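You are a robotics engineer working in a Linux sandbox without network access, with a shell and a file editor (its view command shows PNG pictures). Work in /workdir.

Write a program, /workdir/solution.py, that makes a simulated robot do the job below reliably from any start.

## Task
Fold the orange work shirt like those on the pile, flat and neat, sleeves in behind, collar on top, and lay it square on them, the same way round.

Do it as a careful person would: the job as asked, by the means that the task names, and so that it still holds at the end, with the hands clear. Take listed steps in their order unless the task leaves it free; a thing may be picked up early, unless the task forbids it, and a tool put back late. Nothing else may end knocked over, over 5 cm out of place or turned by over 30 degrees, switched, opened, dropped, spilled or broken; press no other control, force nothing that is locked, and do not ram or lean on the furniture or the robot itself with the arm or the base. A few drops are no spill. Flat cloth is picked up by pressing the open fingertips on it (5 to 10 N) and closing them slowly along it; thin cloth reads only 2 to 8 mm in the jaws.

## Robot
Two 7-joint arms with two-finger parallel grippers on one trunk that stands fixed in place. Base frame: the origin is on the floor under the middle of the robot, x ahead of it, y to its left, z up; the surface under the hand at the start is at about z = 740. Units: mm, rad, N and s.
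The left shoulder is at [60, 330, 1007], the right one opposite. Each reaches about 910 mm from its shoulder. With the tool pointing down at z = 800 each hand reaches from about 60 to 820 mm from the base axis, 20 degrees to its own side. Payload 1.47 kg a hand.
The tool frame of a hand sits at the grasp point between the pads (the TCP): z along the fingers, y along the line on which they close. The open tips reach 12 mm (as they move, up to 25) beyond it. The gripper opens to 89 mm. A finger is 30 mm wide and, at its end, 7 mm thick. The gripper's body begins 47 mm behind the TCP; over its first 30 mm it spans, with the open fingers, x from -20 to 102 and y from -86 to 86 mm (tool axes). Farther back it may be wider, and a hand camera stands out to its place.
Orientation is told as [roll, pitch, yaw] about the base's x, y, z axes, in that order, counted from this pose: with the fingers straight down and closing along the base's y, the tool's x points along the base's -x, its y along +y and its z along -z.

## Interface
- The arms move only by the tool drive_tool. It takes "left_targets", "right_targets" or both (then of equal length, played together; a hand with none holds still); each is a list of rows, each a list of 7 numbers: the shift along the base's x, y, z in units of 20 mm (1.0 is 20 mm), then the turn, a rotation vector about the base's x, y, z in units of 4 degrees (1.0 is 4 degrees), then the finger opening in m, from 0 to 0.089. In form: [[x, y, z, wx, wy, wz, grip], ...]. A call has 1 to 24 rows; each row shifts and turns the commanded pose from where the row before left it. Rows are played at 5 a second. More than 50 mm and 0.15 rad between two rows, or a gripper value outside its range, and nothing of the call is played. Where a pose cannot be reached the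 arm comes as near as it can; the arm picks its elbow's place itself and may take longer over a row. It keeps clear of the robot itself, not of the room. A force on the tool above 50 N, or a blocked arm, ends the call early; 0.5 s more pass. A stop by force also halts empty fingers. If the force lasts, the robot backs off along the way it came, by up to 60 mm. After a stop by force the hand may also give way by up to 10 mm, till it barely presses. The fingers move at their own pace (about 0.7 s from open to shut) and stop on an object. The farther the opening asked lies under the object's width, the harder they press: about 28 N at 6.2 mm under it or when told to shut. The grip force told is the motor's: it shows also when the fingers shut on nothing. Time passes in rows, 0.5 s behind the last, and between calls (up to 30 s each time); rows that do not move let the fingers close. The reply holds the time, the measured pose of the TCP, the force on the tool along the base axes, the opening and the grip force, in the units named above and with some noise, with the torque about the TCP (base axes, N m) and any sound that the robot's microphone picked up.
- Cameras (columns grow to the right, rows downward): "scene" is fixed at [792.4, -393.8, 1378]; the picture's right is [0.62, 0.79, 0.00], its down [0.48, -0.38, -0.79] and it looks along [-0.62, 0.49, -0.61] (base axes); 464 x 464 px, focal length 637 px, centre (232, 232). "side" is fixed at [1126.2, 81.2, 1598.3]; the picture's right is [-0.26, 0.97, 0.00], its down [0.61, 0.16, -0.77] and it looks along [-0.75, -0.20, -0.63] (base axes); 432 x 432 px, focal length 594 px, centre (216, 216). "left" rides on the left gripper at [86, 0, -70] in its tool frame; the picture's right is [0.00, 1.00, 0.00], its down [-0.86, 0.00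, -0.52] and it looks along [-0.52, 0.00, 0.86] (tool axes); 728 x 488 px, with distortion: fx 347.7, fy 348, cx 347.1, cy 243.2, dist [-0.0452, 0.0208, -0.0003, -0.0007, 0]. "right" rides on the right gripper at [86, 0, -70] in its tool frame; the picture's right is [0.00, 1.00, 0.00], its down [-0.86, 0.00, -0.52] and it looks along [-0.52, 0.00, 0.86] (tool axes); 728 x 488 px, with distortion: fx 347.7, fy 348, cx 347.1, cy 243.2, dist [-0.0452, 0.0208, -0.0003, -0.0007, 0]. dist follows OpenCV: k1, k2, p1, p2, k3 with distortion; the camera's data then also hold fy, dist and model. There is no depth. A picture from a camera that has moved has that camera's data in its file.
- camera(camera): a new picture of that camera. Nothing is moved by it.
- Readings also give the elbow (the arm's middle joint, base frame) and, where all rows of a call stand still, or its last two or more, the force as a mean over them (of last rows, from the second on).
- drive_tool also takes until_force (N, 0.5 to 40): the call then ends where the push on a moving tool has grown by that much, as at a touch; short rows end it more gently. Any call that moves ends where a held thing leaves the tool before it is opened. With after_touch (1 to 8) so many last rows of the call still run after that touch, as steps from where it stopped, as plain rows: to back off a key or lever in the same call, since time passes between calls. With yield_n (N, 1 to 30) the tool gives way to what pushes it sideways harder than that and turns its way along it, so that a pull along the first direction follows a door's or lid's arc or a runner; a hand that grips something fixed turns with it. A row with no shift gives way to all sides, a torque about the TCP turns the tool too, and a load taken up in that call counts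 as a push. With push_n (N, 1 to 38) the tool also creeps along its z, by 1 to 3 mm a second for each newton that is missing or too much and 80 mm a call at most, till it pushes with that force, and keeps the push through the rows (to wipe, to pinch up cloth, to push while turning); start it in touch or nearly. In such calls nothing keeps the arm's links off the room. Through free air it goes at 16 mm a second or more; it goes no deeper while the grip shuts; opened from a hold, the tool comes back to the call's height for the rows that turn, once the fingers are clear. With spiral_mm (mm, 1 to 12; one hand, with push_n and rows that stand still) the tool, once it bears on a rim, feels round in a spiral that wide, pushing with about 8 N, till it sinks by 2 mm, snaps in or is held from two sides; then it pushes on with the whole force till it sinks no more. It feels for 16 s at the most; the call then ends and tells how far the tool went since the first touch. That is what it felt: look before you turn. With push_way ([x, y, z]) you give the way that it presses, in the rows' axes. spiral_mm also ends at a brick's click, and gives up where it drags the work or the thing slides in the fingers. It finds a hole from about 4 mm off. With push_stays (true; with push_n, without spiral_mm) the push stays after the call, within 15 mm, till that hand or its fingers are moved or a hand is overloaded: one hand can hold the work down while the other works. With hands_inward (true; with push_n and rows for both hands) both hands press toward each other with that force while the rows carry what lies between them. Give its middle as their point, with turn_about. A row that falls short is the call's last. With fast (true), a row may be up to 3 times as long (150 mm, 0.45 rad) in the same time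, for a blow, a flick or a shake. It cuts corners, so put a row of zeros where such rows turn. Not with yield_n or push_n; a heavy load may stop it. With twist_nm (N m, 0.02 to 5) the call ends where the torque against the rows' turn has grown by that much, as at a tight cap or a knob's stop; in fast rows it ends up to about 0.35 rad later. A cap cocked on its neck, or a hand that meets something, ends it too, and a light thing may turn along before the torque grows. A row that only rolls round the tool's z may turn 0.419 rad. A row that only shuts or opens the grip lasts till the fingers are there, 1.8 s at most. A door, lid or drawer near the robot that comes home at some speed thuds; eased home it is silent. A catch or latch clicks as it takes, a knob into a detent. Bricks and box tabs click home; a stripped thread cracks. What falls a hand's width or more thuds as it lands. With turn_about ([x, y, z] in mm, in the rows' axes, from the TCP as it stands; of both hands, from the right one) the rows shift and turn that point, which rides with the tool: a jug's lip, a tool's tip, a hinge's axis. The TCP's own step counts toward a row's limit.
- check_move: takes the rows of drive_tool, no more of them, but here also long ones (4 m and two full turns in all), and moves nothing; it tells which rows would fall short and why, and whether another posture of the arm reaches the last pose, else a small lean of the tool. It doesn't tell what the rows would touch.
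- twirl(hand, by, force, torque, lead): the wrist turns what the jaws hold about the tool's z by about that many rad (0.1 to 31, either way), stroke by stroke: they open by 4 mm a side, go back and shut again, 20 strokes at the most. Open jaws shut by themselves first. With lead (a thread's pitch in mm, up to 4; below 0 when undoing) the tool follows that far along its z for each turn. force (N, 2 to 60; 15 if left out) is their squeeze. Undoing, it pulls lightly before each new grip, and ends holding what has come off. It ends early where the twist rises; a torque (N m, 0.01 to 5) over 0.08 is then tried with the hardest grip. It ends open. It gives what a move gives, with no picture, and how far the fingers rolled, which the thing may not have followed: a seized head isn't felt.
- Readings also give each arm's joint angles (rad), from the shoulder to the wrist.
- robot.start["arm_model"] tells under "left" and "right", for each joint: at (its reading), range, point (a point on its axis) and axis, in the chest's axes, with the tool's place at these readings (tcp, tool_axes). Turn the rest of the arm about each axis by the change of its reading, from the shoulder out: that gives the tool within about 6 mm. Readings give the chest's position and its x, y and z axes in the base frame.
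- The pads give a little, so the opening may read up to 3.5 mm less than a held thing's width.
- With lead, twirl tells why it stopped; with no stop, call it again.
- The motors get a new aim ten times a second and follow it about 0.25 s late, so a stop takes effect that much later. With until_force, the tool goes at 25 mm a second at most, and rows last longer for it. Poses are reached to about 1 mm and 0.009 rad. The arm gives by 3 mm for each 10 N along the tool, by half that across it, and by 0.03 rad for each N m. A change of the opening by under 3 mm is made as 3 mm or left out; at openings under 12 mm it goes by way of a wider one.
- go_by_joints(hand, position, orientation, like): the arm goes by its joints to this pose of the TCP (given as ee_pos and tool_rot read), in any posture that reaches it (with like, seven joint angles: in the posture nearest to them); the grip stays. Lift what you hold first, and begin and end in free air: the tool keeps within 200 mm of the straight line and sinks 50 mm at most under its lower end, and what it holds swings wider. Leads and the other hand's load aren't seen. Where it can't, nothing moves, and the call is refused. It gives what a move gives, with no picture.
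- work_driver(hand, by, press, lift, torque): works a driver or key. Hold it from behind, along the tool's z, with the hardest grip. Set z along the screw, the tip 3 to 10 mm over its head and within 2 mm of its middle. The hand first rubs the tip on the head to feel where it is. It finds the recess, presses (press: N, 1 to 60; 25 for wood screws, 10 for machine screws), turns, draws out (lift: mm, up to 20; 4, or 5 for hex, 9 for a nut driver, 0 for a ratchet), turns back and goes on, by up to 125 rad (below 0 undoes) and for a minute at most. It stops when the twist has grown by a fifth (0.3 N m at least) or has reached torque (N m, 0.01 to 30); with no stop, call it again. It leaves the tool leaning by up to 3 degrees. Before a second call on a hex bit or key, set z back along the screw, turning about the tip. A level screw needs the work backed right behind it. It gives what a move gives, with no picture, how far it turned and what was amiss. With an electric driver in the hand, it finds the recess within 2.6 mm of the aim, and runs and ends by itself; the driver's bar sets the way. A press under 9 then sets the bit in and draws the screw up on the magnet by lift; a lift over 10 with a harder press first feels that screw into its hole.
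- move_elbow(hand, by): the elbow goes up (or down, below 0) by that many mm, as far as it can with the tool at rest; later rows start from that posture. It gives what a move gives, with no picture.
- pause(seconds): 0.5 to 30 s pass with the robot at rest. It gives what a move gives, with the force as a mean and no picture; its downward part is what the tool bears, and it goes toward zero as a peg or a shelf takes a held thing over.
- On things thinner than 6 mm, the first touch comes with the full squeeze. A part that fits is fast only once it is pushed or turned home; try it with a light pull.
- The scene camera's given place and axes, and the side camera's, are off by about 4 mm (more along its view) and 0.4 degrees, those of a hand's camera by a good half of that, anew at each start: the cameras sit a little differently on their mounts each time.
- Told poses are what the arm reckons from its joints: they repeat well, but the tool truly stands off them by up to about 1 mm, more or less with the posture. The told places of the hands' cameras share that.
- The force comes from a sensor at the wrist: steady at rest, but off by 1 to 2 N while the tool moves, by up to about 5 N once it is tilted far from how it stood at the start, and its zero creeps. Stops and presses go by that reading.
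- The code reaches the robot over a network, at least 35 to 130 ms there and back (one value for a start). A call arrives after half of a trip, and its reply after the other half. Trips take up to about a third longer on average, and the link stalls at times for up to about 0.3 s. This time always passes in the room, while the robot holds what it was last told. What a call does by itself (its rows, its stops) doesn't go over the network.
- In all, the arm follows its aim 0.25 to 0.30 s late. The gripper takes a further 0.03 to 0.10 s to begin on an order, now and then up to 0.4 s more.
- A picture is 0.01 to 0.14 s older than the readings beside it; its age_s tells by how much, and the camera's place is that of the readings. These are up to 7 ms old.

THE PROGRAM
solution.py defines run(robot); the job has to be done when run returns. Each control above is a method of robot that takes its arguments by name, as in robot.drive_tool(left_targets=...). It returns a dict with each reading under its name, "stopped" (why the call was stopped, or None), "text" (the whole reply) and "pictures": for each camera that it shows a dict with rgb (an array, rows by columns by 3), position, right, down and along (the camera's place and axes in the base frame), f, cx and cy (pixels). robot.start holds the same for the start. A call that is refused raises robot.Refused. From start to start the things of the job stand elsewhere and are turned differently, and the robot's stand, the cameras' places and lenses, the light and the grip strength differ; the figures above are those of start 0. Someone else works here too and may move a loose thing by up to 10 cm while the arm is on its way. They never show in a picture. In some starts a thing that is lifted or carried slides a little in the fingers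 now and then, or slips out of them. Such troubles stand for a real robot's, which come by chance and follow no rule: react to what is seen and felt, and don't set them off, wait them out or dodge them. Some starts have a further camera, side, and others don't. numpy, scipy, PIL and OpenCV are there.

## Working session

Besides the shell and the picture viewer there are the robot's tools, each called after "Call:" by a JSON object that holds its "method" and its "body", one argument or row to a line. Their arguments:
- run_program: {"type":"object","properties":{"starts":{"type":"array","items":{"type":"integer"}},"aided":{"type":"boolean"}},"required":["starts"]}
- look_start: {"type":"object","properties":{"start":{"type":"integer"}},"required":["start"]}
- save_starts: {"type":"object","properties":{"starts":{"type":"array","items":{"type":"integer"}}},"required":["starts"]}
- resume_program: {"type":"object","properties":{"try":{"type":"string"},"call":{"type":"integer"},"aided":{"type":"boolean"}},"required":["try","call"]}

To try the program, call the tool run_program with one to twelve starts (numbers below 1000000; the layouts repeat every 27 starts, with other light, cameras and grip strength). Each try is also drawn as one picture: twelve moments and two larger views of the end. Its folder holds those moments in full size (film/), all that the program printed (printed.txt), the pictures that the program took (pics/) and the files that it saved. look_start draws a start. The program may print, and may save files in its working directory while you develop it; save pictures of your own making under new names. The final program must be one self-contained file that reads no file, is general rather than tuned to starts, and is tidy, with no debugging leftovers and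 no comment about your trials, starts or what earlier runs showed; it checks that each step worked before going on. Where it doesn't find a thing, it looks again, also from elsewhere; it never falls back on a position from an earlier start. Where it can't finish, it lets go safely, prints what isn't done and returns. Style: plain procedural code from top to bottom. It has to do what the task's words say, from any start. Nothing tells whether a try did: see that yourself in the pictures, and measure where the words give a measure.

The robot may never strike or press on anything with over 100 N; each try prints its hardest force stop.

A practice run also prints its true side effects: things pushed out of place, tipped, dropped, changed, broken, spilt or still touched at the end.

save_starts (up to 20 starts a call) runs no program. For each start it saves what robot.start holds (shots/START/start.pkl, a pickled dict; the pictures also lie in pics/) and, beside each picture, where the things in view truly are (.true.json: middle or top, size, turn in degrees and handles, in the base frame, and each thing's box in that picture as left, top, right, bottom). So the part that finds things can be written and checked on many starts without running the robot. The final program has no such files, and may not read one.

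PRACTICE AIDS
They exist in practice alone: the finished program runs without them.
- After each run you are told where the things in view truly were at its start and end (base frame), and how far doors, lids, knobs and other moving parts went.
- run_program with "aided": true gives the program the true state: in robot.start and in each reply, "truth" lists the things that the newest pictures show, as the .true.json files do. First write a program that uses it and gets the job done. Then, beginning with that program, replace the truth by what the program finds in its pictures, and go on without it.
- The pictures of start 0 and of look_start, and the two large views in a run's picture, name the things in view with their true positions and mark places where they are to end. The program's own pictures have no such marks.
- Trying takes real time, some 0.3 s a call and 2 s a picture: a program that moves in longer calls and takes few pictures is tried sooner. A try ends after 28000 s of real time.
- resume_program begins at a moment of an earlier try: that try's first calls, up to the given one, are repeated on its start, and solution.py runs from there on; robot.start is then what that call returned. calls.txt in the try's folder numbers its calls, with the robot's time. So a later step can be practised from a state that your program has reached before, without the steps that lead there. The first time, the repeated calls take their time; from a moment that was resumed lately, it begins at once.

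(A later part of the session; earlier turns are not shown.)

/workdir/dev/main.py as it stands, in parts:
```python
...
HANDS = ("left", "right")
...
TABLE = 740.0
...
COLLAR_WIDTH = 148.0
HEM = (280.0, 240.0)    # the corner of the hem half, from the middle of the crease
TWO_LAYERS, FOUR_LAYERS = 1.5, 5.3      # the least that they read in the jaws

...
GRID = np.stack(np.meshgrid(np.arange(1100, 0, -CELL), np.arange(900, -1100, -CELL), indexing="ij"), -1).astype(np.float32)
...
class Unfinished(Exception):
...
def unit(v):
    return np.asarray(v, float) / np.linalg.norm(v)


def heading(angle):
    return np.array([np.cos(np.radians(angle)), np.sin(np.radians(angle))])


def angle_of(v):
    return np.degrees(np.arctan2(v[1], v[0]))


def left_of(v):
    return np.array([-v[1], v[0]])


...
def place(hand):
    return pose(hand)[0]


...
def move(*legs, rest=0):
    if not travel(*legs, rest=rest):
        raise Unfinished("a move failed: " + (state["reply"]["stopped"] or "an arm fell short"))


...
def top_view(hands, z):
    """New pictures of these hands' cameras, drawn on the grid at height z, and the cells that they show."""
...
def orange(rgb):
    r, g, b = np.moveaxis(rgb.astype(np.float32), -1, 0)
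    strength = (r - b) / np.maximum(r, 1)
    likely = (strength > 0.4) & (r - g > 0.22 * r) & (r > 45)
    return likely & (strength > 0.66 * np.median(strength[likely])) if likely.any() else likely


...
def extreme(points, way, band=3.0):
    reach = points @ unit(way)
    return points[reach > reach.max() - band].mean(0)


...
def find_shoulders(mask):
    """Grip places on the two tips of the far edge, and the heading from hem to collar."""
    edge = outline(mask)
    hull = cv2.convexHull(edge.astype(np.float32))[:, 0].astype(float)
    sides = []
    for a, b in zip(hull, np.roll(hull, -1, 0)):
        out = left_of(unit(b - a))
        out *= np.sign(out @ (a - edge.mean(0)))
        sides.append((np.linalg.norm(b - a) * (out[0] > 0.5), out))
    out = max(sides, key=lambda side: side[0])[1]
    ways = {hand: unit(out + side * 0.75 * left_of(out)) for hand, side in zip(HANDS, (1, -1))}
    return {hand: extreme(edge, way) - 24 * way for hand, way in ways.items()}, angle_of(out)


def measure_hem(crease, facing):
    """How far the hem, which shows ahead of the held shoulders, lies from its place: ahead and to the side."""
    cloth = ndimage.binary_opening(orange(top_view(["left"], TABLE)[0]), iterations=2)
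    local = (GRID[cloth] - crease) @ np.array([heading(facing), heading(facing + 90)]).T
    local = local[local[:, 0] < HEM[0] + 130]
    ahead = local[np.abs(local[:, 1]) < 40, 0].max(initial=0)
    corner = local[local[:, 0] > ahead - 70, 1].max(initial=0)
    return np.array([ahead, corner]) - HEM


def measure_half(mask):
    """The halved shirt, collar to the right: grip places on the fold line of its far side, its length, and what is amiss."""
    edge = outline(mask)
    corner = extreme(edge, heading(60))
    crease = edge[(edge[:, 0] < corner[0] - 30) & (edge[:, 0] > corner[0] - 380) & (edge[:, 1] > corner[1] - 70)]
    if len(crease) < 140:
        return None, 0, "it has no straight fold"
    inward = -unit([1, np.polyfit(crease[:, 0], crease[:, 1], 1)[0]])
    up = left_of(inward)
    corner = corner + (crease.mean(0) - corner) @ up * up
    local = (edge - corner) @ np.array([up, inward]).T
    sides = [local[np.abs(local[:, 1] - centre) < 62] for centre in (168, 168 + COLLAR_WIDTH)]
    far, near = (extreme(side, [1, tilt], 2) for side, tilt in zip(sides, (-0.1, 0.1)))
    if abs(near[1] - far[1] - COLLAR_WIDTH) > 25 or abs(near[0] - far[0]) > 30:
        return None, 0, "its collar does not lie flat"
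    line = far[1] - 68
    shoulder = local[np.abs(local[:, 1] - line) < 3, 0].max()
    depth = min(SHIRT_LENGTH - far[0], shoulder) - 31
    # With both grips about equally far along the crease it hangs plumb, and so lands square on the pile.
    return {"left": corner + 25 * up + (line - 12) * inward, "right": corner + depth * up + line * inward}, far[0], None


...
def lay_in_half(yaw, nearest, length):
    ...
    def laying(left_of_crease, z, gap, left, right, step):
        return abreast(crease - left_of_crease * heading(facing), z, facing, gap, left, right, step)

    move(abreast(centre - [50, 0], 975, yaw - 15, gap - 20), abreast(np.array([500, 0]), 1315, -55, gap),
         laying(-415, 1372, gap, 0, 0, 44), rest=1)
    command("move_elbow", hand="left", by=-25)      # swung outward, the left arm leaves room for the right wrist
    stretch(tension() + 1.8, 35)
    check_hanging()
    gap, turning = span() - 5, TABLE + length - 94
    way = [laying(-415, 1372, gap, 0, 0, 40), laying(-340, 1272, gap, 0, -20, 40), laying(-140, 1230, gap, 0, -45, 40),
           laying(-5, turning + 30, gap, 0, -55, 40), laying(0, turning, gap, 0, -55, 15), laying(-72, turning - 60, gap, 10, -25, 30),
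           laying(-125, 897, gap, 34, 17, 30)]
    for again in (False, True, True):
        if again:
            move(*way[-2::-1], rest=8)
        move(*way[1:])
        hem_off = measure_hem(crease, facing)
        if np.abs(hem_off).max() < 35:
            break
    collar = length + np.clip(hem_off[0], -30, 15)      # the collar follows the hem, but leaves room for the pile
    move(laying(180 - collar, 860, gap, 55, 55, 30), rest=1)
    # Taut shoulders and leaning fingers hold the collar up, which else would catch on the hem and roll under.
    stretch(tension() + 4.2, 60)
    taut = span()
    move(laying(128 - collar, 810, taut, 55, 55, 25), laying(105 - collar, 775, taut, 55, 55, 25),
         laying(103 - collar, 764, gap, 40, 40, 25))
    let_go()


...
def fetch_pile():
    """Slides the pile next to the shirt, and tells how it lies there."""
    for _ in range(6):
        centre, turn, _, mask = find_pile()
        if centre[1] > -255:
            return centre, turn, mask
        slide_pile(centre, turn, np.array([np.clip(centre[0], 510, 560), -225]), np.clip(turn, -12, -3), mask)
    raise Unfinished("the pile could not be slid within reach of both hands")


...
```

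```bash
cd /workdir && cat dev/wrap.py dev/mk_relay.py dev/fin2.py dev/t_look.py dev/t_hem.py
```

```text
# ---- development wrapper
import time as _time
_T0 = _time.time()


class _Log:
    def __init__(self, robot):
        self.r, self.start, self.Refused, self.n = robot, robot.start, robot.Refused, 0

    def __getattr__(self, name):
        def call(**kw):
            r = getattr(self.r, name)(**kw)
            self.n += 1
            if name != "camera":
                rows = len(kw.get("left_targets") or kw.get("right_targets") or [])
                print("#%d %s%d t=%.1f/%.0f" % (self.n, name[0], rows, r["time_s"], _time.time() - _T0),
                      *["%s%s F%s w%.1f J%s" % (h[0], np.round(r[h + "_ee_pos"]).astype(int).tolist(), r[h + "_force"], r[h + "_width"], ",".join("%.1f" % j for j in r[h + "_joint angles"])) for h in HANDS
                        if name != "drive_tool" or h + "_targets" in kw], ("STOP " + r["stopped"][:90]) if r["stopped"] else "")
            else:
                for t in r.get("truth") or []:
                    key = (t["name"], str(t["centre"]))
                    if key not in state.setdefault("told", set()):
                        state["told"].add(key)
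                        if "own_corners" in t:
                            print("   truth own", np.array(t["own_corners"]).astype(int).tolist(), "neck", t.get("neck"), "top", t["top_z"], "corners", np.array(t["corners"]).astype(int).tolist())
                        elif t["centre"][2] > 780:
                            print("   truth pile", t["centre"], t["yaw"] + 90)
            return r
        return call


def _short(v):
    if isinstance(v, np.ndarray):
        return "mask" if v.ndim > 1 else v.round().astype(int).tolist()
        return {k: _short(x) for k, x in v.items()}
    if isinstance(v, (tuple, list)):
        return [_short(x) for x in v]
    return round(float(v), 1) if isinstance(v, (float, np.floating)) else v


def _traced(name):
    f = globals()[name]
    def g(*a, **k):
        out = f(*a, **k)
        print("  ", name, "->", _short(out))
        return out
    globals()[name] = g


for _n in ("find_pile", "find_shoulders", "measure_hem", "measure_half", "mismatch", "measure_folded", "pile_shift"):
    if _n in globals():
        _traced(_n)
_top_view, _run = top_view, run


def top_view(hands, z):
    out = _top_view(hands, z)
    state["views"] = state.get("views", 0) + 1
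    cv2.imwrite("top_%02d.png" % state["views"], out[0][..., ::-1])
    print("   view", state["views"], z)
    return out


def _resume(robot):
    s = robot.start
    state.update(robot=_Log(robot), reply=s, grip={h: 0.0 if s[h + "_grip_force"] > 5 else min(OPEN, round(s[h + "_width"]) / 1000) for h in HANDS}, top=PILE_TOP, overhang=0)


def run(robot):
    import io, contextlib
    out = io.StringIO()
    try:
        with contextlib.redirect_stdout(out):
            _run(_Log(robot))
    finally:
        open("log.txt", "w").write(out.getvalue())
        print("".join(l for l in out.getvalue().splitlines(True) if "STOP" in l or "measure_" in l or "pile_shift" in l or l[0] not in "# "), end="")
import sys,re
s=open('dev/main.py').read()
f=s[s.index('def lay_in_half('):s.index('def plan_push(')]
f=f[:f.index('    move(abreast(centre - [50')]+f[f.index('    check_hanging()'):]
open('solution.py','w').write(s+open('dev/wrap.py').read()+'\n\n'+f+'''
def run(robot):
    _resume(robot)
    lay_in_half(0, %s, %s)
    find_half()
'''%(sys.argv[1],sys.argv[2]))
"""From a run's own pictures: the last view of the folded shirt, and how it lay against the pile's outline."""
import sys,glob,json,cv2,numpy as np
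sys.path.insert(0,'/workdir/dev')
import main as m
from PIL import Image
class R:
    def camera(self,camera): return {"pictures":{camera:self.cam}}
def load(f):
    c={k:(np.array(v) if isinstance(v,list) else v) for k,v in json.load(open(f[:-3]+'json')).items()}
    c['rgb']=np.array(Image.open(f).convert('RGB')); return c
def view(f,z):
    r=R(); r.cam=load(f); m.state['robot']=r
    rgb,_=m.top_view(['right'],z)
    mask=min(m.patches(rgb),key=lambda k:np.linalg.norm(m.middle(k)-r.cam['position'][:2]))
    e=m.outline(mask); t=(cv2.minAreaRect(e.astype(np.float32))[2]+45)%90-45
    ax=np.array([m.heading(t),m.heading(t+90)]); lo,hi=(e@ax.T).min(0),(e@ax.T).max(0)
    return r.cam,mask,(lo+hi)/2@ax,t,hi-lo
def draw(cam,z,c,t,sz,name):
    S=1.1
    a,b=np.meshgrid(np.arange(215,-215,-1/S),np.arange(175,-175,-1/S),indexing='ij')
    P3=np.dstack([c[0]+a*np.cos(np.radians(t))-b*np.sin(np.radians(t)),c[1]+a*np.sin(np.radians(t))+b*np.cos(np.radians(t)),np.full(a.shape,z)])
    u,v=m.project(cam,P3); o=cv2.remap(cam['rgb'][...,::-1].copy(),u,v,cv2.INTER_CUBIC)
    P=lambda a,b:(int((175-b)*S),int((215-a)*S))
    if sz is not None:
        for sa in (-1,1):
            for q in np.arange(-sz[1]/2,sz[1]/2,10): cv2.circle(o,P(sa*sz[0]/2,q),1,(255,0,0),-1)
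            for q in np.arange(-sz[0]/2,sz[0]/2,10): cv2.circle(o,P(q,sa*sz[1]/2),1,(255,0,0),-1)
        cv2.line(o,P(215,0),P(150,0),(255,0,0),1)
    cv2.putText(o,name,(5,15),0,.5,(255,0,0),1)
    return o
A,B=[],[]
for d in sys.argv[1:]:
    F=[f for f in sorted(glob.glob(d+'/pics/*.png')) if not f.split('/')[-1].startswith('000') and ('left' in f or 'right' in f)]
    L=[i for i,f in enumerate(F) if 'left' in f.split('/')[-1]]
    try:
        j=len(L)-1
        while L[j]-L[j-1]==2: j-=1
        _,pm,c,t,sz=view(F[L[j]-1],791); cam,fm,_,_,fs=view(F[L[-1]+3],809)
        beyond,off,cw=m.measure_folded(fm,m.outline(pm),t)
        cam2,_,c2,t2,es=view(F[-1],809)
        print("%-16s pile %s shirt %s end %s beyond[near,right,far,left] %s collar off %.0f"%(d.split('/')[-1],sz.round(),fs.round(),es.round(),beyond.round(),off),open(d+'/printed.txt').read().strip()[-150:] if 'Not done' in open(d+'/printed.txt').read() else '')
        A.append(draw(cam,809,c,t,sz,d.split('/')[-1])); B.append(draw(cam2,809,c2,t2,None,d.split('/')[-1]+' end'))
    except Exception as e: print(d,'??',repr(e),open(d+'/printed.txt').read()[-200:])
for ims,out in ((A,'/tmp/s.png'),(B,'/tmp/e.png')):
    while len(ims)%4: ims.append(np.zeros_like(ims[0]))
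    cv2.imwrite(out,np.vstack([np.hstack(ims[k:k+4]) for k in range(0,len(ims),4)]))


def run(robot):
    _resume(robot)
    for h in ("left", "right", "scene", "side"):
        try:
            state["robot"].camera(camera=h)
        except robot.Refused:
            pass
    command("pause", seconds=1)
    print({h: place(h).round().tolist() for h in HANDS})


def snap(tag, cams=HANDS):
    for h in cams:
        state["robot"].camera(camera=h)


def run(robot):
    _resume(robot)
    farther, length = 0.0, 356
    crease, facing = np.array([533 + 54 * farther, 326]), -90 - 6 * farther

    def laying(left_of_crease, z, gap, left, right, step):
        return abreast(crease - left_of_crease * heading(facing), z, facing, gap, left, right, step)
    gap, turning = span() - 5, TABLE + length - 94
    move(laying(-340, 1272, gap, 0, -20, 40), laying(-140, 1230, gap, 0, -45, 40), laying(-5, turning + 30, gap, 0, -55, 40),
         laying(0, turning, gap, 0, -55, 15), laying(-72, turning - 60, gap, 10, -25, 30),
         laying(180 - length, 860, gap, 55, 55, 30), rest=1)
    snap("a", HANDS + ("side", "scene"))
```

```bash
cd /workdir && cat dev/clear.py | head -50; cat dev/hemview.py | head -60; cat dev/x_hem.py | head -40
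```

```text
"""Best clearance between the left arm and the right arm's wrist part, over the left elbow's swing."""
import sys; sys.path.insert(0,'/workdir/dev')
import numpy as np
from kin import *
import main as m
def seg(a,b,c,d):
    s=np.linspace(0,1,25)[:,None]
    P=a+(b-a)*s; Q=c+(d-c)*s
    return np.linalg.norm(P[:,None]-Q[None],axis=-1).min()
def chain(h,q):
    t,R,p=fk(h,q)
    return [p[0],p[3],p[4],p[6],t-47*R[:,2]]
def dist(ql,qr):
    L,Rr=chain('left',ql),chain('right',qr)
    return np.array([[seg(L[i],L[i+1],Rr[j],Rr[j+1]) for j in range(4)] for i in range(4)])
def ik3(h,p,Q,q0,j3):
    lo,hi=np.array(M[h]['range']).T
    def f(q):
        t,R,_=fk(h,q)
        return np.r_[t-p,200*Rot.from_matrix(R@(Q.as_matrix()@B).T).as_rotvec(),30*(q[2]-j3)]
    r=least_squares(f,np.clip(q0,lo+.01,hi-.01),bounds=(lo,hi))
    return r.x,np.linalg.norm(r.fun[:6])
def report(name,leg,j3s=(0,0.4,0.8,1.2,1.6,2.0)):
    tl,Ql=leg['left'][:2]; tr,Qr=leg['right'][:2]
    pl=tl-25*m.fingers(Ql); pr=tr-25*m.fingers(Qr)
    qr,e=ik3('right',pr,Qr,[1.3,0.9,-0.15,1.0,-0.3,1.7,2.7],-0.15)
    out=[];q0=[-0.1,0.8,0.3,0.9,-0.1,1.3,-1.5]
    for j3 in j3s:
        q0,e=ik3('left',pl,Ql,q0,j3)
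        D=dist(q0,qr); out.append("%3.0f%s"%(D.min(),np.unravel_index(D.argmin(),D.shape).__repr__().replace('np.int64','').replace(' ','').replace('(','').replace(')','').replace(',','')[:2].join('[]')))
    print("%-34s"%name,pl.round(),pr.round(),' '.join(out),'J4 %.2f'%q0[3])
def lay(cx,cy,facing,left,z,gap,ll,rl):
    return m.abreast(np.array([cx,cy])-left*m.heading(facing),z,facing,gap,ll,rl)
if __name__=='__main__':
    for L in (352,):
        report('std 394',lay(533,326,-90,180-L,860,394,55,55))
        report('std 418',lay(533,326,-90,180-L,860,418,55,55))
        report('std 437',lay(533,326,-90,180-L,860,437,55,55))
        report('far 390',lay(587,326,-96,180-L,860,390,55,55))
        report('far 412',lay(587,326,-96,180-L,860,412,55,55))
        report('far 437',lay(587,326,-96,180-L,860,437,55,55))
        report('far 042 437',lay(587,332,-96,185-L,860,437,55,55))
import sys; sys.path.insert(0,'/workdir/dev')
from half2 import *
rows=[]
for d in sys.argv[1:]:
    F=sorted(f for f in glob.glob(d+'/pics/*.png') if '/000' not in f)
    l=[f for f in F if 'left' in f][-1]; r_=[f for f in F if 'right' in f][-1]
    r=R(); r.cams={'left':load(l),'right':load(r_)}; m.state['robot']=r
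    T=[]
    for h in m.HANDS:
        rgb,seen=m.top_view([h],742); o=rgb[...,::-1].copy()
        for y in (0,50,100): cv2.line(o,((900-y)//2,0),((900-y)//2,600),(255,0,0),1)
        T.append(cv2.resize(o[110:430,350:530],None,fx=1.14,fy=1.14)[:364,:205])
    rows.append(np.hstack([cv2.resize(cv2.imread(l),(543,364)),cv2.resize(cv2.imread(r_),(543,364))]+T))
cv2.imwrite('/tmp/a.png',np.vstack(rows))
"""Folds the orange work shirt and lays it on the pile of folded ones.

1. The shirt is lifted by its shoulders and laid down in an S, so that its lower half lies behind the upper one.
2. The pile is slid to where both hands reach over it.
3. The shirt is lifted by one side's fold line and laid on the pile in an S, so that both sleeves go behind.
4. The pile is slid back to its place.

Lengths are in mm, angles in degrees, both in the base frame.
"""
import cv2
import numpy as np
from scipy import ndimage, signal
from scipy.spatial.transform import Rotation as Rot

HANDS = ("left", "right")
SHOULDER = {"left": np.array([60.0, 330.0, 1007.0]), "right": np.array([60.0, -330.0, 1007.0])}
TIP = 25.0              # shut fingertips beyond the TCP
OPEN = 0.089
TABLE = 740.0
PILE_TOP = 791.0
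PILE_HALF_WIDTH = 143.0
SHIRT_LENGTH = 660.0    # collar half and hem half together, as seen from above
COLLAR_WIDTH = 148.0
TWO_LAYERS, FOUR_LAYERS = 1.5, 5.3      # the least that they read in the jaws

CELL = 2.0              # the view from above is a grid of such cells
GRID = np.stack(np.meshgrid(np.arange(1100, 0, -CELL), np.arange(900, -1100, -CELL), indexing="ij"), -1).astype(np.float32)

state = {}


class Unfinished(Exception):
    pass


# ---------------------------------------------------------------- geometry

def unit(v):
    return np.asarray(v, float) / np.linalg.norm(v)
```

```bash
cd /workdir && grep -h "find_pile" runs/04[6-9]*/log.txt runs/05[0-5]*/log.txt 2>/dev/null | head -60; ls runs/054_start27017 runs/058_start27012
```

```text
   find_pile -> [[504, -605], 7.1, 353.0, 'mask']
   find_pile -> [[504, -605], 7.3, 353.2, 'mask']
   find_pile -> [[506, -228], -0.8, 353.2, 'mask']
   find_pile -> [[513, -225], -2.4, 369.0, 'mask']
   find_pile -> [[502, -227], -2.4, 368.9, 'mask']
   find_pile -> [[505, -607], 5.8, 368.5, 'mask']
   find_pile -> [[542, -626], 16.4, 353.9, 'mask']
   find_pile -> [[543, -625], 16.4, 355.2, 'mask']
   find_pile -> [[537, -226], -1.6, 355.3, 'mask']
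   find_pile -> [[542, -226], -2.4, 370.9, 'mask']
   find_pile -> [[536, -227], -2.8, 372.1, 'mask']
   find_pile -> [[545, -623], 15.1, 371.6, 'mask']
   find_pile -> [[497, -506], 12.3, 352.5, 'mask']
   find_pile -> [[497, -506], 12.3, 352.0, 'mask']
   find_pile -> [[506, -229], 0.0, 352.0, 'mask']
   find_pile -> [[512, -229], 0.0, 364.0, 'mask']
   find_pile -> [[506, -230], 0.0, 364.0, 'mask']
   find_pile -> [[504, -510], 13.6, 363.5, 'mask']
   find_pile -> [[465, -539], -1.6, 357.5, 'mask']
   find_pile -> [[465, -538], -2.4, 356.4, 'mask']
   find_pile -> [[503, -231], -0.8, 357.0, 'mask']
   find_pile -> [[504, -233], -2.1, 368.8, 'mask']
   find_pile -> [[503, -231], -2.1, 368.8, 'mask']
   find_pile -> [[462, -540], -3.3, 369.9, 'mask']
   find_pile -> [[571, -441], -10.5, 354.5, 'mask']
   find_pile -> [[570, -441], -9.9, 354.2, 'mask']
   find_pile -> [[557, -232], -7.2, 354.8, 'mask']
   find_pile -> [[560, -235], -7.6, 374.0, 'mask']
   find_pile -> [[557, -232], -7.7, 373.9, 'mask']
   find_pile -> [[568, -448], -9.8, 375.6, 'mask']
   find_pile -> [[602, -452], 0.0, 352.0, 'mask']
   find_pile -> [[471, -483], 15.6, 357.4, 'mask']
   find_pile -> [[471, -482], 15.4, 356.5, 'mask']
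   find_pile -> [[503, -225], -0.8, 356.8, 'mask']
   find_pile -> [[506, -220], -1.6, 380.8, 'mask']
   find_pile -> [[503, -225], -1.6, 377.4, 'mask']
   find_pile -> [[478, -479], 16.4, 378.9, 'mask']
   find_pile -> [[525, -521], -8.0, 357.4, 'mask']
   find_pile -> [[525, -519], -8.8, 356.2, 'mask']
   find_pile -> [[523, -226], -6.5, 356.2, 'mask']
   find_pile -> [[528, -219], -6.4, 380.7, 'mask']
   find_pile -> [[523, -227], -6.2, 381.0, 'mask']
   find_pile -> [[527, -519], -8.7, 381.1, 'mask']
   find_pile -> [[647, -601], -6.4, 352.6, 'mask']
   find_pile -> [[647, -601], -6.5, 352.2, 'mask']
   find_pile -> [[626, -244], -31.7, 351.8, 'mask']
   find_pile -> [[635, -244], -31.8, 363.5, 'mask']
   find_pile -> [[627, -244], -31.8, 365.0, 'mask']
   find_pile -> [[628, -600], -6.3, 368.6, 'mask']
   find_pile -> [[428, -567], -3.2, 353.0, 'mask']
   find_pile -> [[428, -567], -3.2, 352.7, 'mask']
   find_pile -> [[507, -227], -1.6, 353.8, 'mask']
   find_pile -> [[516, -222], -2.4, 370.8, 'mask']
   find_pile -> [[507, -227], -2.1, 369.6, 'mask']
   find_pile -> [[430, -567], -4.1, 369.3, 'mask']
   find_pile -> [[607, -428], 0.0, 354.0, 'mask']
   find_pile -> [[607, -430], 0.0, 354.0, 'mask']
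   find_pile -> [[560, -227], -0.8, 354.6, 'mask']
   find_pile -> [[568, -223], -1.2, 366.3, 'mask']
   find_pile -> [[560, -227], -1.3, 366.6, 'mask']
runs/054_start27017:
calls.txt
film
film.png
pics
printed.txt
solution.py

runs/058_start27012:
calls.txt
film
film.png
log.txt
pics
printed.txt
solution.py
top_01.png
top_02.png
top_03.png
top_04.png
top_05.png
top_06.png
top_07.png
```

```bash
cd /workdir && python3 - <<'EOF'
s=open('dev/main.py').read()
a=s.index("    way = [laying(-415, 1372, gap, 0, 0, 40)")
b=s.index("    move(laying(180 - collar, 860")
s=s[:a]+'''    move(laying(-340, 1272, gap, 0, -20, 40), laying(-140, 1230, gap, 0, -45, 40), laying(-5, turning + 30, gap, 0, -55, 40),
         laying(0, turning, gap, 0, -55, 15), laying(-72, turning - 60, gap, 10, -25, 30), laying(-125, 897, gap, 34, 17, 30))
    collar = length + np.clip(measure_hem(crease, facing), -30, 20)      # the collar follows the hem, but leaves room for the pile
'''+s[b:]
a=s.index("def measure_hem"); b=s.index("def measure_half")
s=s[:a]+'''def measure_hem(crease, facing):
    """How far the hem, which shows ahead of the held shoulders, lies beyond its place."""
    cloth = ndimage.binary_opening(orange(top_view(["left"], TABLE)[0]), iterations=2)
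    ahead, aside = np.array([heading(facing), heading(facing + 90)]) @ (GRID[cloth] - crease).T
    beyond = ahead[(np.abs(aside) < 40) & (ahead < HEM_HALF + 130)].max(initial=0) - HEM_HALF
    if beyond < -120:
        raise Unfinished("the hem did not come to lie on the table")
    return beyond


'''+s[b:]
s=s.replace("HEM = (280.0, 240.0)    # the corner of the hem half, from the middle of the crease\n","")
s=s.replace("COLLAR_WIDTH = 148.0\n","HEM_HALF = 280.0        # from the middle of the crease to the hem\nCOLLAR_WIDTH = 148.0\n")
old='''    ways = {hand: unit(out + side * 0.75 * left_of(out)) for hand, side in zip(HANDS, (1, -1))}
    return {hand: extreme(edge, way) - 24 * way for hand, way in ways.items()}, angle_of(out)
'''
new='''    aside = dict(zip(HANDS, (left_of(out), -left_of(out))))
    return {hand: extreme(edge, out + 0.75 * way) - 19 * out - 19 * way for hand, way in aside.items()}, angle_of(out)
'''
assert old in s
s=s.replace(old,new)
s=s.replace("510, 560), -225])","510, 560), -228])")
open('dev/main.py','w').write(s)
EOF
diff dev/main_054.py dev/main.py; cat dev/main.py dev/wrap.py > solution.py; python3 -c "import ast;ast.parse(open('solution.py').read())"
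```

```text
22a23
> HEM_HALF = 280.0        # from the middle of the crease to the hem
364,365c365,376
<     ways = {hand: unit(out + side * 0.75 * left_of(out)) for hand, side in zip(HANDS, (1, -1))}
<     return {hand: extreme(edge, way) - 24 * way for hand, way in ways.items()}, angle_of(out)
---
>     aside = dict(zip(HANDS, (left_of(out), -left_of(out))))
>     return {hand: extreme(edge, out + 0.75 * way) - 19 * out - 19 * way for hand, way in aside.items()}, angle_of(out)
> 
> 
> def measure_hem(crease, facing):
>     """How far the hem, which shows ahead of the held shoulders, lies beyond its place."""
>     cloth = ndimage.binary_opening(orange(top_view(["left"], TABLE)[0]), iterations=2)
>     ahead, aside = np.array([heading(facing), heading(facing + 90)]) @ (GRID[cloth] - crease).T
>     beyond = ahead[(np.abs(aside) < 40) & (ahead < HEM_HALF + 130)].max(initial=0) - HEM_HALF
>     if beyond < -120:
>         raise Unfinished("the hem did not come to lie on the table")
>     return beyond
492,493c503,505
<          laying(0, turning, gap, 0, -55, 15), laying(-72, turning - 60, gap, 10, -25, 30),
<          laying(180 - length, 860, gap, 55, 55, 30), rest=1)
---
>          laying(0, turning, gap, 0, -55, 15), laying(-72, turning - 60, gap, 10, -25, 30), laying(-125, 897, gap, 34, 17, 30))
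>     collar = length + np.clip(measure_hem(crease, facing), -30, 20)      # the collar follows the hem, but leaves room for the pile
>     move(laying(180 - collar, 860, gap, 55, 55, 30), rest=1)
497,498c509,510
<     move(laying(128 - length, 810, taut, 55, 55, 25), laying(105 - length, 775, taut, 55, 55, 25),
<          laying(103 - length, 764, gap, 40, 40, 25))
---
>     move(laying(128 - collar, 810, taut, 55, 55, 25), laying(105 - collar, 775, taut, 55, 55, 25),
>          laying(103 - collar, 764, gap, 40, 40, 25))
553c565
<         slide_pile(centre, turn, np.array([np.clip(centre[0], 510, 560), -225]), np.clip(turn, -12, -3), mask)
---
>         slide_pile(centre, turn, np.array([np.clip(centre[0], 510, 560), -228]), np.clip(turn, -12, -3), mask)
```

Call:
{"method": "run_program", "body": {
  "starts": [27017,789121,27012,891233,54000,54002,54004,54006,54009,54013,54015,54020]
}}

```text
start 27017: the program ran to its end; ended at 158 s after 86 calls; force stops 0; side effects: none; picture: runs/063_start27017/film.png
truly, at the start (base frame, mm): orange work shirt middle [488.0, 48.0, 759.0], its own corners (two of the hem, then the upper outer ends) [[419.0, 288.0, 742.0], [396.0, -158.0, 745.0], [567.0, -135.0, 741.0], [516.0, 246.0, 741.0]], the middle of its top edge [594.0, 22.0, 742.0], 37% lying open
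truly, at the end (base frame, mm): orange work shirt middle [470.0, -486.0, 810.0], its own corners (two of the hem, then the upper outer ends) [[586.0, -404.0, 801.0], [599.0, -482.0, 804.0], [534.0, -394.0, 800.0], [486.0, -496.0, 818.0]], the middle of its top edge [648.0, -430.0, 800.0], 29% lying open; folded orange work shirt middle [479.0, -484.0, 789.0], turned -73.0 degrees
   measure_hem -> 1.7
   measure_half -> [{'left': [719, 301], 'right': [684, 56]}, 356.5, None]
   measure_half -> [{'left': [719, 301], 'right': [684, 55]}, 356.3, None]
   pile_shift -> [0, 0]
   measure_folded -> [[2, 3, 12, 1], 2.3, [-4, 144]]

start 789121: the program ran to its end; ended at 164 s after 90 calls; force stops 0; side effects: none; picture: runs/063_start789121/film.png
truly, at the start (base frame, mm): orange work shirt middle [386.0, -1.0, 759.0], its own corners (two of the hem, then the upper outer ends) [[270.0, 221.0, 742.0], [339.0, -221.0, 745.0], [501.0, -163.0, 741.0], [373.0, 199.0, 741.0]], the middle of its top edge [496.0, -5.0, 742.0], 37% lying open; folded orange work shirt middle [530.0, -524.0, 789.0], turned -99.0 degrees; folded orange work shirt middle [542.0, -527.0, 769.0], turned -98.0 degrees; folded orange work shirt middle [535.0, -529.0, 749.0], turned -101.0 degrees
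truly, at the end (base frame, mm): orange work shirt middle [507.0, -522.0, 810.0], its own corners (two of the hem, then the upper outer ends) [[642.0, -508.0, 800.0], [612.0, -568.0, 805.0], [585.0, -469.0, 800.0], [554.0, -579.0, 809.0]], the middle of its top edge [689.0, -544.0, 801.0], 29% lying open; folded orange work shirt middle [525.0, -526.0, 789.0], turned -99.0 degrees
   measure_hem -> -6.0
   measure_half -> [{'left': [677, 326], 'right': [663, 88]}, 365.6, None]
   measure_half -> [{'left': [677, 327], 'right': [663, 88]}, 365.6, None]
   pile_shift -> [0, 0]
   measure_folded -> [[13, 1, 12, 9], -5.4, [-18, 135]]
Not done: folding the shirt neatly onto the pile (the shirt lies on the pile, but its collar is rumpled or off the middle)

start 27012: the program ran to its end; ended at 154 s after 88 calls; force stops 0; side effects: none; picture: runs/063_start27012/film.png
truly, at the start (base frame, mm): orange work shirt middle [579.0, 85.0, 759.0], its own corners (two of the hem, then the upper outer ends) [[560.0, 335.0, 742.0], [448.0, -98.0, 745.0], [620.0, -110.0, 741.0], [646.0, 274.0, 741.0]], the middle of its top edge [677.0, 38.0, 742.0], 37% lying open; folded orange work shirt middle [601.0, -459.0, 789.0], turned -89.0 degrees; folded orange work shirt middle [611.0, -450.0, 769.0], turned -88.0 degrees; folded orange work shirt middle [608.0, -459.0, 749.0], turned -91.0 degrees
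truly, at the end (base frame, mm): orange work shirt middle [590.0, -468.0, 809.0], its own corners (two of the hem, then the upper outer ends) [[714.0, -445.0, 801.0], [716.0, -517.0, 804.0], [669.0, -407.0, 800.0], [643.0, -520.0, 808.0]], the middle of its top edge [776.0, -465.0, 801.0], 29% lying open; folded orange work shirt middle [599.0, -463.0, 789.0], turned -91.0 degrees
   measure_hem -> 10.9
   measure_half -> [{'left': [733, 299], 'right': [690, 68]}, 369.1, None]
   measure_half -> [{'left': [734, 298], 'right': [690, 67]}, 368.7, None]
   pile_shift -> [0, 0]
   measure_folded -> [[2, 6, 12, 0], 4.0, [0, 140]]

start 891233: the program ran to its end; ended at 152 s after 87 calls; force stops 0; side effects: none; picture: runs/063_start891233/film.png
truly, at the start (base frame, mm): orange work shirt middle [488.0, 48.0, 759.0], its own corners (two of the hem, then the upper outer ends) [[419.0, 288.0, 742.0], [396.0, -158.0, 745.0], [567.0, -135.0, 741.0], [516.0, 246.0, 741.0]], the middle of its top edge [594.0, 22.0, 742.0], 37% lying open; folded orange work shirt middle [473.0, -483.0, 789.0], turned -75.0 degrees; folded orange work shirt middle [479.0, -478.0, 769.0], turned -74.0 degrees; folded orange work shirt middle [476.0, -482.0, 749.0], turned -77.0 degrees
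truly, at the end (base frame, mm): orange work shirt middle [475.0, -474.0, 809.0], its own corners (two of the hem, then the upper outer ends) [[595.0, -310.0, 787.0], [581.0, -394.0, 802.0], [543.0, -353.0, 800.0], [490.0, -495.0, 808.0]], the middle of its top edge [648.0, -440.0, 800.0], 28% lying open; folded orange work shirt middle [479.0, -481.0, 789.0], turned -74.0 degrees
   measure_hem -> 43.5
   measure_half -> [{'left': [742, 258], 'right': [687, -7]}, 333.3, None]
   measure_half -> [{'left': [740, 259], 'right': [685, -6]}, 333.7, None]
   pile_shift -> [0, 0]
   measure_folded -> [[-5, -4, 12, 2], -12.1, [-6, 148]]

start 54000: the program ran to its end; ended at 164 s after 92 calls; force stops 0; side effects: none; picture: runs/063_start54000/film.png
truly, at the start (base frame, mm): orange work shirt middle [408.0, -37.0, 759.0], its own corners (two of the hem, then the upper outer ends) [[287.0, 182.0, 742.0], [366.0, -258.0, 745.0], [527.0, -197.0, 741.0], [391.0, 163.0, 741.0]], the middle of its top edge [518.0, -38.0, 742.0], 37% lying open; folded orange work shirt middle [506.0, -603.0, 789.0], turned -84.0 degrees; folded orange work shirt middle [515.0, -589.0, 769.0], turned -83.0 degrees; folded orange work shirt middle [511.0, -597.0, 749.0], turned -85.0 degrees
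truly, at the end (base frame, mm): orange work shirt middle [494.0, -602.0, 810.0], its own corners (two of the hem, then the upper outer ends) [[632.0, -545.0, 800.0], [614.0, -609.0, 802.0], [554.0, -529.0, 800.0], [549.0, -642.0, 809.0]], the middle of its top edge [679.0, -583.0, 800.0], 29% lying open; folded orange work shirt middle [504.0, -605.0, 789.0], turned -84.0 degrees
   measure_hem -> 20.0
   measure_half -> [{'left': [684, 296], 'right': [667, 50]}, 358.0, None]
   measure_half -> [{'left': [685, 296], 'right': [668, 51]}, 358.2, None]
   pile_shift -> [0, 0]
   measure_folded -> [[4, 0, 14, 9], -4.5, [-1, 144]]

start 54002: the program ran to its end; ended at 165 s after 91 calls; force stops 0; side effects: none; picture: runs/063_start54002/film.png
truly, at the start (base frame, mm): orange work shirt middle [397.0, -33.0, 759.0], its own corners (two of the hem, then the upper outer ends) [[317.0, 204.0, 742.0], [316.0, -243.0, 745.0], [485.0, -211.0, 741.0], [415.0, 167.0, 741.0]], the middle of its top edge [504.0, -53.0, 742.0], 37% lying open; folded orange work shirt middle [469.0, -537.0, 789.0], turned -93.0 degrees; folded orange work shirt middle [482.0, -532.0, 769.0], turned -92.0 degrees
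truly, at the end (base frame, mm): orange work shirt middle [456.0, -539.0, 809.0], its own corners (two of the hem, then the upper outer ends) [[582.0, -523.0, 800.0], [567.0, -595.0, 805.0], [520.0, -495.0, 800.0], [511.0, -593.0, 818.0]], the middle of its top edge [647.0, -538.0, 801.0], 30% lying open; folded orange work shirt middle [471.0, -539.0, 789.0], turned -92.0 degrees
   measure_hem -> 4.0
   measure_half -> [{'left': [671, 310], 'right': [656, 66]}, 359.8, None]
   measure_half -> [{'left': [671, 310], 'right': [656, 66]}, 359.7, None]
   pile_shift -> [0, 0]
   measure_folded -> [[4, 8, 16, 6], 5.5, [-6, 143]]

start 54004: the program ran to its end; ended at 171 s after 92 calls; force stops 0; side effects: none; picture: runs/063_start54004/film.png
truly, at the start (base frame, mm): orange work shirt middle [457.0, -75.0, 759.0], its own corners (two of the hem, then the upper outer ends) [[415.0, 172.0, 742.0], [343.0, -269.0, 745.0], [515.0, -265.0, 741.0], [507.0, 119.0, 741.0]], the middle of its top edge [559.0, -112.0, 742.0], 37% lying open; folded orange work shirt middle [439.0, -601.0, 789.0], turned -85.0 degrees; folded orange work shirt middle [449.0, -588.0, 769.0], turned -84.0 degrees; folded orange work shirt middle [445.0, -598.0, 749.0], turned -87.0 degrees
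truly, at the end (base frame, mm): orange work shirt middle [421.0, -597.0, 810.0], its own corners (two of the hem, then the upper outer ends) [[551.0, -581.0, 801.0], [546.0, -627.0, 802.0], [476.0, -537.0, 800.0], [485.0, -632.0, 809.0]], the middle of its top edge [608.0, -581.0, 800.0], 29% lying open; folded orange work shirt middle [431.0, -599.0, 789.0], turned -86.0 degrees
   measure_hem -> 18.1
   measure_half -> [{'left': [667, 303], 'right': [661, 51]}, 352.1, None]
   measure_half -> [{'left': [667, 303], 'right': [661, 50]}, 351.5, None]
   pile_shift -> [0, 0]
   measure_folded -> [[7, 1, 16, 7], -3.7, [-2, 142]]

start 54006: the program ran to its end; ended at 164 s after 89 calls; force stops 0; side effects: none; picture: runs/063_start54006/film.png
truly, at the start (base frame, mm): orange work shirt middle [421.0, 74.0, 759.0], its own corners (two of the hem, then the upper outer ends) [[362.0, 317.0, 742.0], [322.0, -128.0, 745.0], [494.0, -111.0, 741.0], [457.0, 271.0, 741.0]], the middle of its top edge [526.0, 44.0, 742.0], 37% lying open; folded orange work shirt middle [496.0, -504.0, 789.0], turned -78.0 degrees; folded orange work shirt middle [504.0, -495.0, 769.0], turned -77.0 degrees
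truly, at the end (base frame, mm): orange work shirt middle [502.0, -491.0, 811.0], its own corners (two of the hem, then the upper outer ends) [[623.0, -412.0, 802.0], [629.0, -476.0, 804.0], [575.0, -396.0, 800.0], [488.0, -399.0, 817.0]], the middle of its top edge [682.0, -462.0, 798.0], 28% lying open; folded orange work shirt middle [500.0, -502.0, 789.0], turned -78.0 degrees
   measure_hem -> 12.0
   measure_half -> [{'left': [693, 303], 'right': [670, 53]}, 353.4, None]
   measure_half -> [{'left': [693, 303], 'right': [670, 54]}, 353.5, None]
   pile_shift -> [0, 0]
   measure_folded -> [[-6, -4, 15, 3], -10.4, [-5, 156]]

start 54009: the program ran to its end; ended at 174 s after 92 calls; force stops 0; side effects: none; picture: runs/063_start54009/film.png
truly, at the start (base frame, mm): orange work shirt middle [413.0, -117.0, 759.0], its own corners (two of the hem, then the upper outer ends) [[331.0, 120.0, 742.0], [333.0, -327.0, 745.0], [502.0, -295.0, 741.0], [430.0, 83.0, 741.0]], the middle of its top edge [520.0, -137.0, 742.0], 37% lying open
truly, at the end (base frame, mm): orange work shirt middle [501.0, -599.0, 809.0], its own corners (two of the hem, then the upper outer ends) [[630.0, -576.0, 800.0], [624.0, -633.0, 802.0], [571.0, -535.0, 800.0], [559.0, -639.0, 811.0]], the middle of its top edge [690.0, -616.0, 801.0], 29% lying open; folded orange work shirt middle [507.0, -601.0, 789.0], turned -93.0 degrees
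   measure_hem -> -12.0
   measure_half -> [{'left': [689, 331], 'right': [673, 89]}, 361.2, None]
   measure_half -> [{'left': [690, 331], 'right': [673, 88]}, 361.2, None]
   pile_shift -> [0, 0]
   measure_folded -> [[2, 1, 14, 4], -9.1, [0, 144]]

start 54013: the program ran to its end; ended at 168 s after 86 calls; force stops 0; side effects: none; picture: runs/063_start54013/film.png
truly, at the start (base frame, mm): orange work shirt middle [455.0, 110.0, 759.0], its own corners (two of the hem, then the upper outer ends) [[394.0, 353.0, 742.0], [358.0, -93.0, 745.0], [529.0, -75.0, 741.0], [489.0, 307.0, 741.0]], the middle of its top edge [561.0, 81.0, 742.0], 37% lying open; folded orange work shirt middle [559.0, -437.0, 789.0], turned -75.0 degrees; folded orange work shirt middle [566.0, -432.0, 769.0], turned -74.0 degrees; folded orange work shirt middle [563.0, -436.0, 749.0], turned -77.0 degrees
truly, at the end (base frame, mm): orange work shirt middle [564.0, -437.0, 809.0], its own corners (two of the hem, then the upper outer ends) [[678.0, -369.0, 800.0], [693.0, -426.0, 803.0], [614.0, -351.0, 800.0], [623.0, -458.0, 808.0]], the middle of its top edge [746.0, -381.0, 798.0], 29% lying open; folded orange work shirt middle [567.0, -438.0, 789.0], turned -73.0 degrees
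   measure_hem -> 8.6
   measure_half -> [{'left': [694, 314], 'right': [673, 73]}, 362.0, None]
   measure_half -> [{'left': [694, 314], 'right': [673, 73]}, 362.0, None]
   pile_shift -> [0, 0]
   measure_folded -> [[-5, 2, 18, 2], -1.8, [-5, 142]]

start 54015: the program ran to its end; ended at 165 s after 89 calls; force stops 0; side effects: none; picture: runs/063_start54015/film.png
truly, at the start (base frame, mm): orange work shirt middle [420.0, 57.0, 759.0], its own corners (two of the hem, then the upper outer ends) [[302.0, 277.0, 742.0], [376.0, -164.0, 745.0], [537.0, -104.0, 741.0], [405.0, 256.0, 741.0]], the middle of its top edge [530.0, 54.0, 742.0], 36% lying open
truly, at the end (base frame, mm): orange work shirt middle [493.0, -487.0, 809.0], its own corners (two of the hem, then the upper outer ends) [[627.0, -422.0, 800.0], [619.0, -491.0, 803.0], [570.0, -409.0, 800.0], [531.0, -527.0, 815.0]], the middle of its top edge [680.0, -463.0, 801.0], 29% lying open; folded orange work shirt middle [498.0, -483.0, 789.0], turned -85.0 degrees
   measure_hem -> 4.0
   measure_half -> [{'left': [687, 315], 'right': [671, 79]}, 367.3, None]
   measure_half -> [{'left': [687, 316], 'right': [671, 79]}, 367.5, None]
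   pile_shift -> [0, 0]
   measure_folded -> [[-4, 4, 16, 2], 4.0, [4, 146]]

start 54020: the program ran to its end; ended at 170 s after 88 calls; force stops 0; side effects: none; picture: runs/063_start54020/film.png
truly, at the start (base frame, mm): orange work shirt middle [458.0, -15.0, 759.0], its own corners (two of the hem, then the upper outer ends) [[403.0, 229.0, 742.0], [357.0, -216.0, 745.0], [528.0, -201.0, 741.0], [497.0, 181.0, 741.0]], the middle of its top edge [563.0, -47.0, 742.0], 37% lying open
truly, at the end (base frame, mm): orange work shirt middle [564.0, -539.0, 810.0], its own corners (two of the hem, then the upper outer ends) [[707.0, -533.0, 801.0], [667.0, -594.0, 805.0], [645.0, -489.0, 800.0], [605.0, -587.0, 811.0]], the middle of its top edge [747.0, -583.0, 801.0], 29% lying open; folded orange work shirt middle [568.0, -545.0, 789.0], turned -103.0 degrees
   measure_hem -> 2.5
   measure_half -> [{'left': [693, 315], 'right': [673, 65]}, 353.9, None]
   measure_half -> [{'left': [692, 315], 'right': [673, 64]}, 353.4, None]
   pile_shift -> [0, 0]
   measure_folded -> [[1, -2, 14, 5], -2.4, [-4, 143]]
```

```bash
cd /workdir && python3 dev/fin2.py runs/063_* ; cat dev/half2.py | head -50
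```

```text
063_start27012   pile [352. 280.] shirt [366. 286.] end [368. 288.] beyond[near,right,far,left] [ 2.  6. 12.  0.] collar off 4 
063_start27017   pile [353. 279.] shirt [367. 283.] end [366. 283.] beyond[near,right,far,left] [ 2.  3. 12.  1.] collar off 2 
063_start54000   pile [356. 283.] shirt [373. 286.] end [375. 286.] beyond[near,right,far,left] [ 4. -0. 14.  9.] collar off -4 
063_start54002   pile [353. 280.] shirt [373. 293.] end [373. 291.] beyond[near,right,far,left] [ 4.  8. 16.  6.] collar off 6 
063_start54004   pile [355. 281.] shirt [377. 285.] end [376. 286.] beyond[near,right,far,left] [ 7.  1. 16.  7.] collar off -4 
063_start54006   pile [355. 281.] shirt [363. 279.] end [364. 279.] beyond[near,right,far,left] [-6. -4. 15.  3.] collar off -10 
063_start54009   pile [355. 284.] shirt [371. 289.] end [370. 288.] beyond[near,right,far,left] [ 2.  1. 14.  4.] collar off -9 
063_start54013   pile [354. 281.] shirt [367. 285.] end [367. 285.] beyond[near,right,far,left] [-5.  2. 18.  2.] collar off -2 
063_start54015   pile [354. 280.] shirt [366. 286.] end [366. 287.] beyond[near,right,far,left] [-4.  4. 16.  2.] collar off 4 
063_start54020   pile [354. 282.] shirt [368. 284.] end [368. 284.] beyond[near,right,far,left] [ 1. -2. 14.  5.] collar off -2 
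063_start789121  pile [356. 284.] shirt [379. 291.] end [381. 290.] beyond[near,right,far,left] [13.  1. 12.  9.] collar off -5 , 12, 9], -5.4, [-18, 135]]
Not done: folding the shirt neatly onto the pile (the shirt lies on the pile, but its collar is rumpled or off the middle)
063_start891233  pile [353. 281.] shirt [361. 276.] end [362. 276.] beyond[near,right,far,left] [-5. -4. 12.  2.] collar off -12 
import sys,glob,json,cv2,numpy as np
sys.path.insert(0,'/workdir/dev')
import main as m
from PIL import Image
def load(f):
    c={k:(np.array(v) if isinstance(v,list) else v) for k,v in json.load(open(f[:-3]+'json')).items()}
    c['rgb']=np.array(Image.open(f).convert('RGB')); return c
class R:
    def camera(self,camera): return {"pictures":{camera:self.cams[camera]}}
def files(d):
    F=[f for f in sorted(glob.glob(d+'/pics/*.png')) if not f.split('/')[-1].startswith('000') and ('left' in f or 'right' in f)]
    return F,[i for i,f in enumerate(F) if 'left' in f.split('/')[-1]]
def half(d):
    F,L=files(d); i=L[-2]
    r=R(); r.cams={'left':load(F[i]),'right':load(F[i+1])}; m.state['robot']=r
    rgb,_=m.top_view(m.HANDS,752)
    mask=max([k for k in m.patches(rgb) if m.middle(k)[1]>0],key=np.sum)
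    return rgb,mask,F,L
if __name__=='__main__':
    ims=[]
    for d in sys.argv[1:]:
        rgb,mask,F,L=half(d); g,length,fault=m.measure_half(mask)
        print(d,{h:v.round() for h,v in g.items()},round(length),len(L))
        o=rgb[...,::-1].copy()
        for v in g.values(): cv2.circle(o,(int((900-v[1])/2),int((1100-v[0])/2)),3,(255,0,0),-1)
        o=cv2.resize(o[100:430,250:510],None,fx=1.5,fy=1.5,interpolation=cv2.INTER_CUBIC); cv2.putText(o,d[5:],(5,15),0,.5,(255,0,0),1)
        h=cv2.resize(cv2.imread(F[L[-1]+2]),(390,261))
        ims.append(np.vstack([o,h]))
    while len(ims)%4: ims.append(np.zeros_like(ims[0]))
    cv2.imwrite('/tmp/h.png',np.vstack([np.hstack(ims[k:k+4]) for k in range(0,len(ims),4)]))
```

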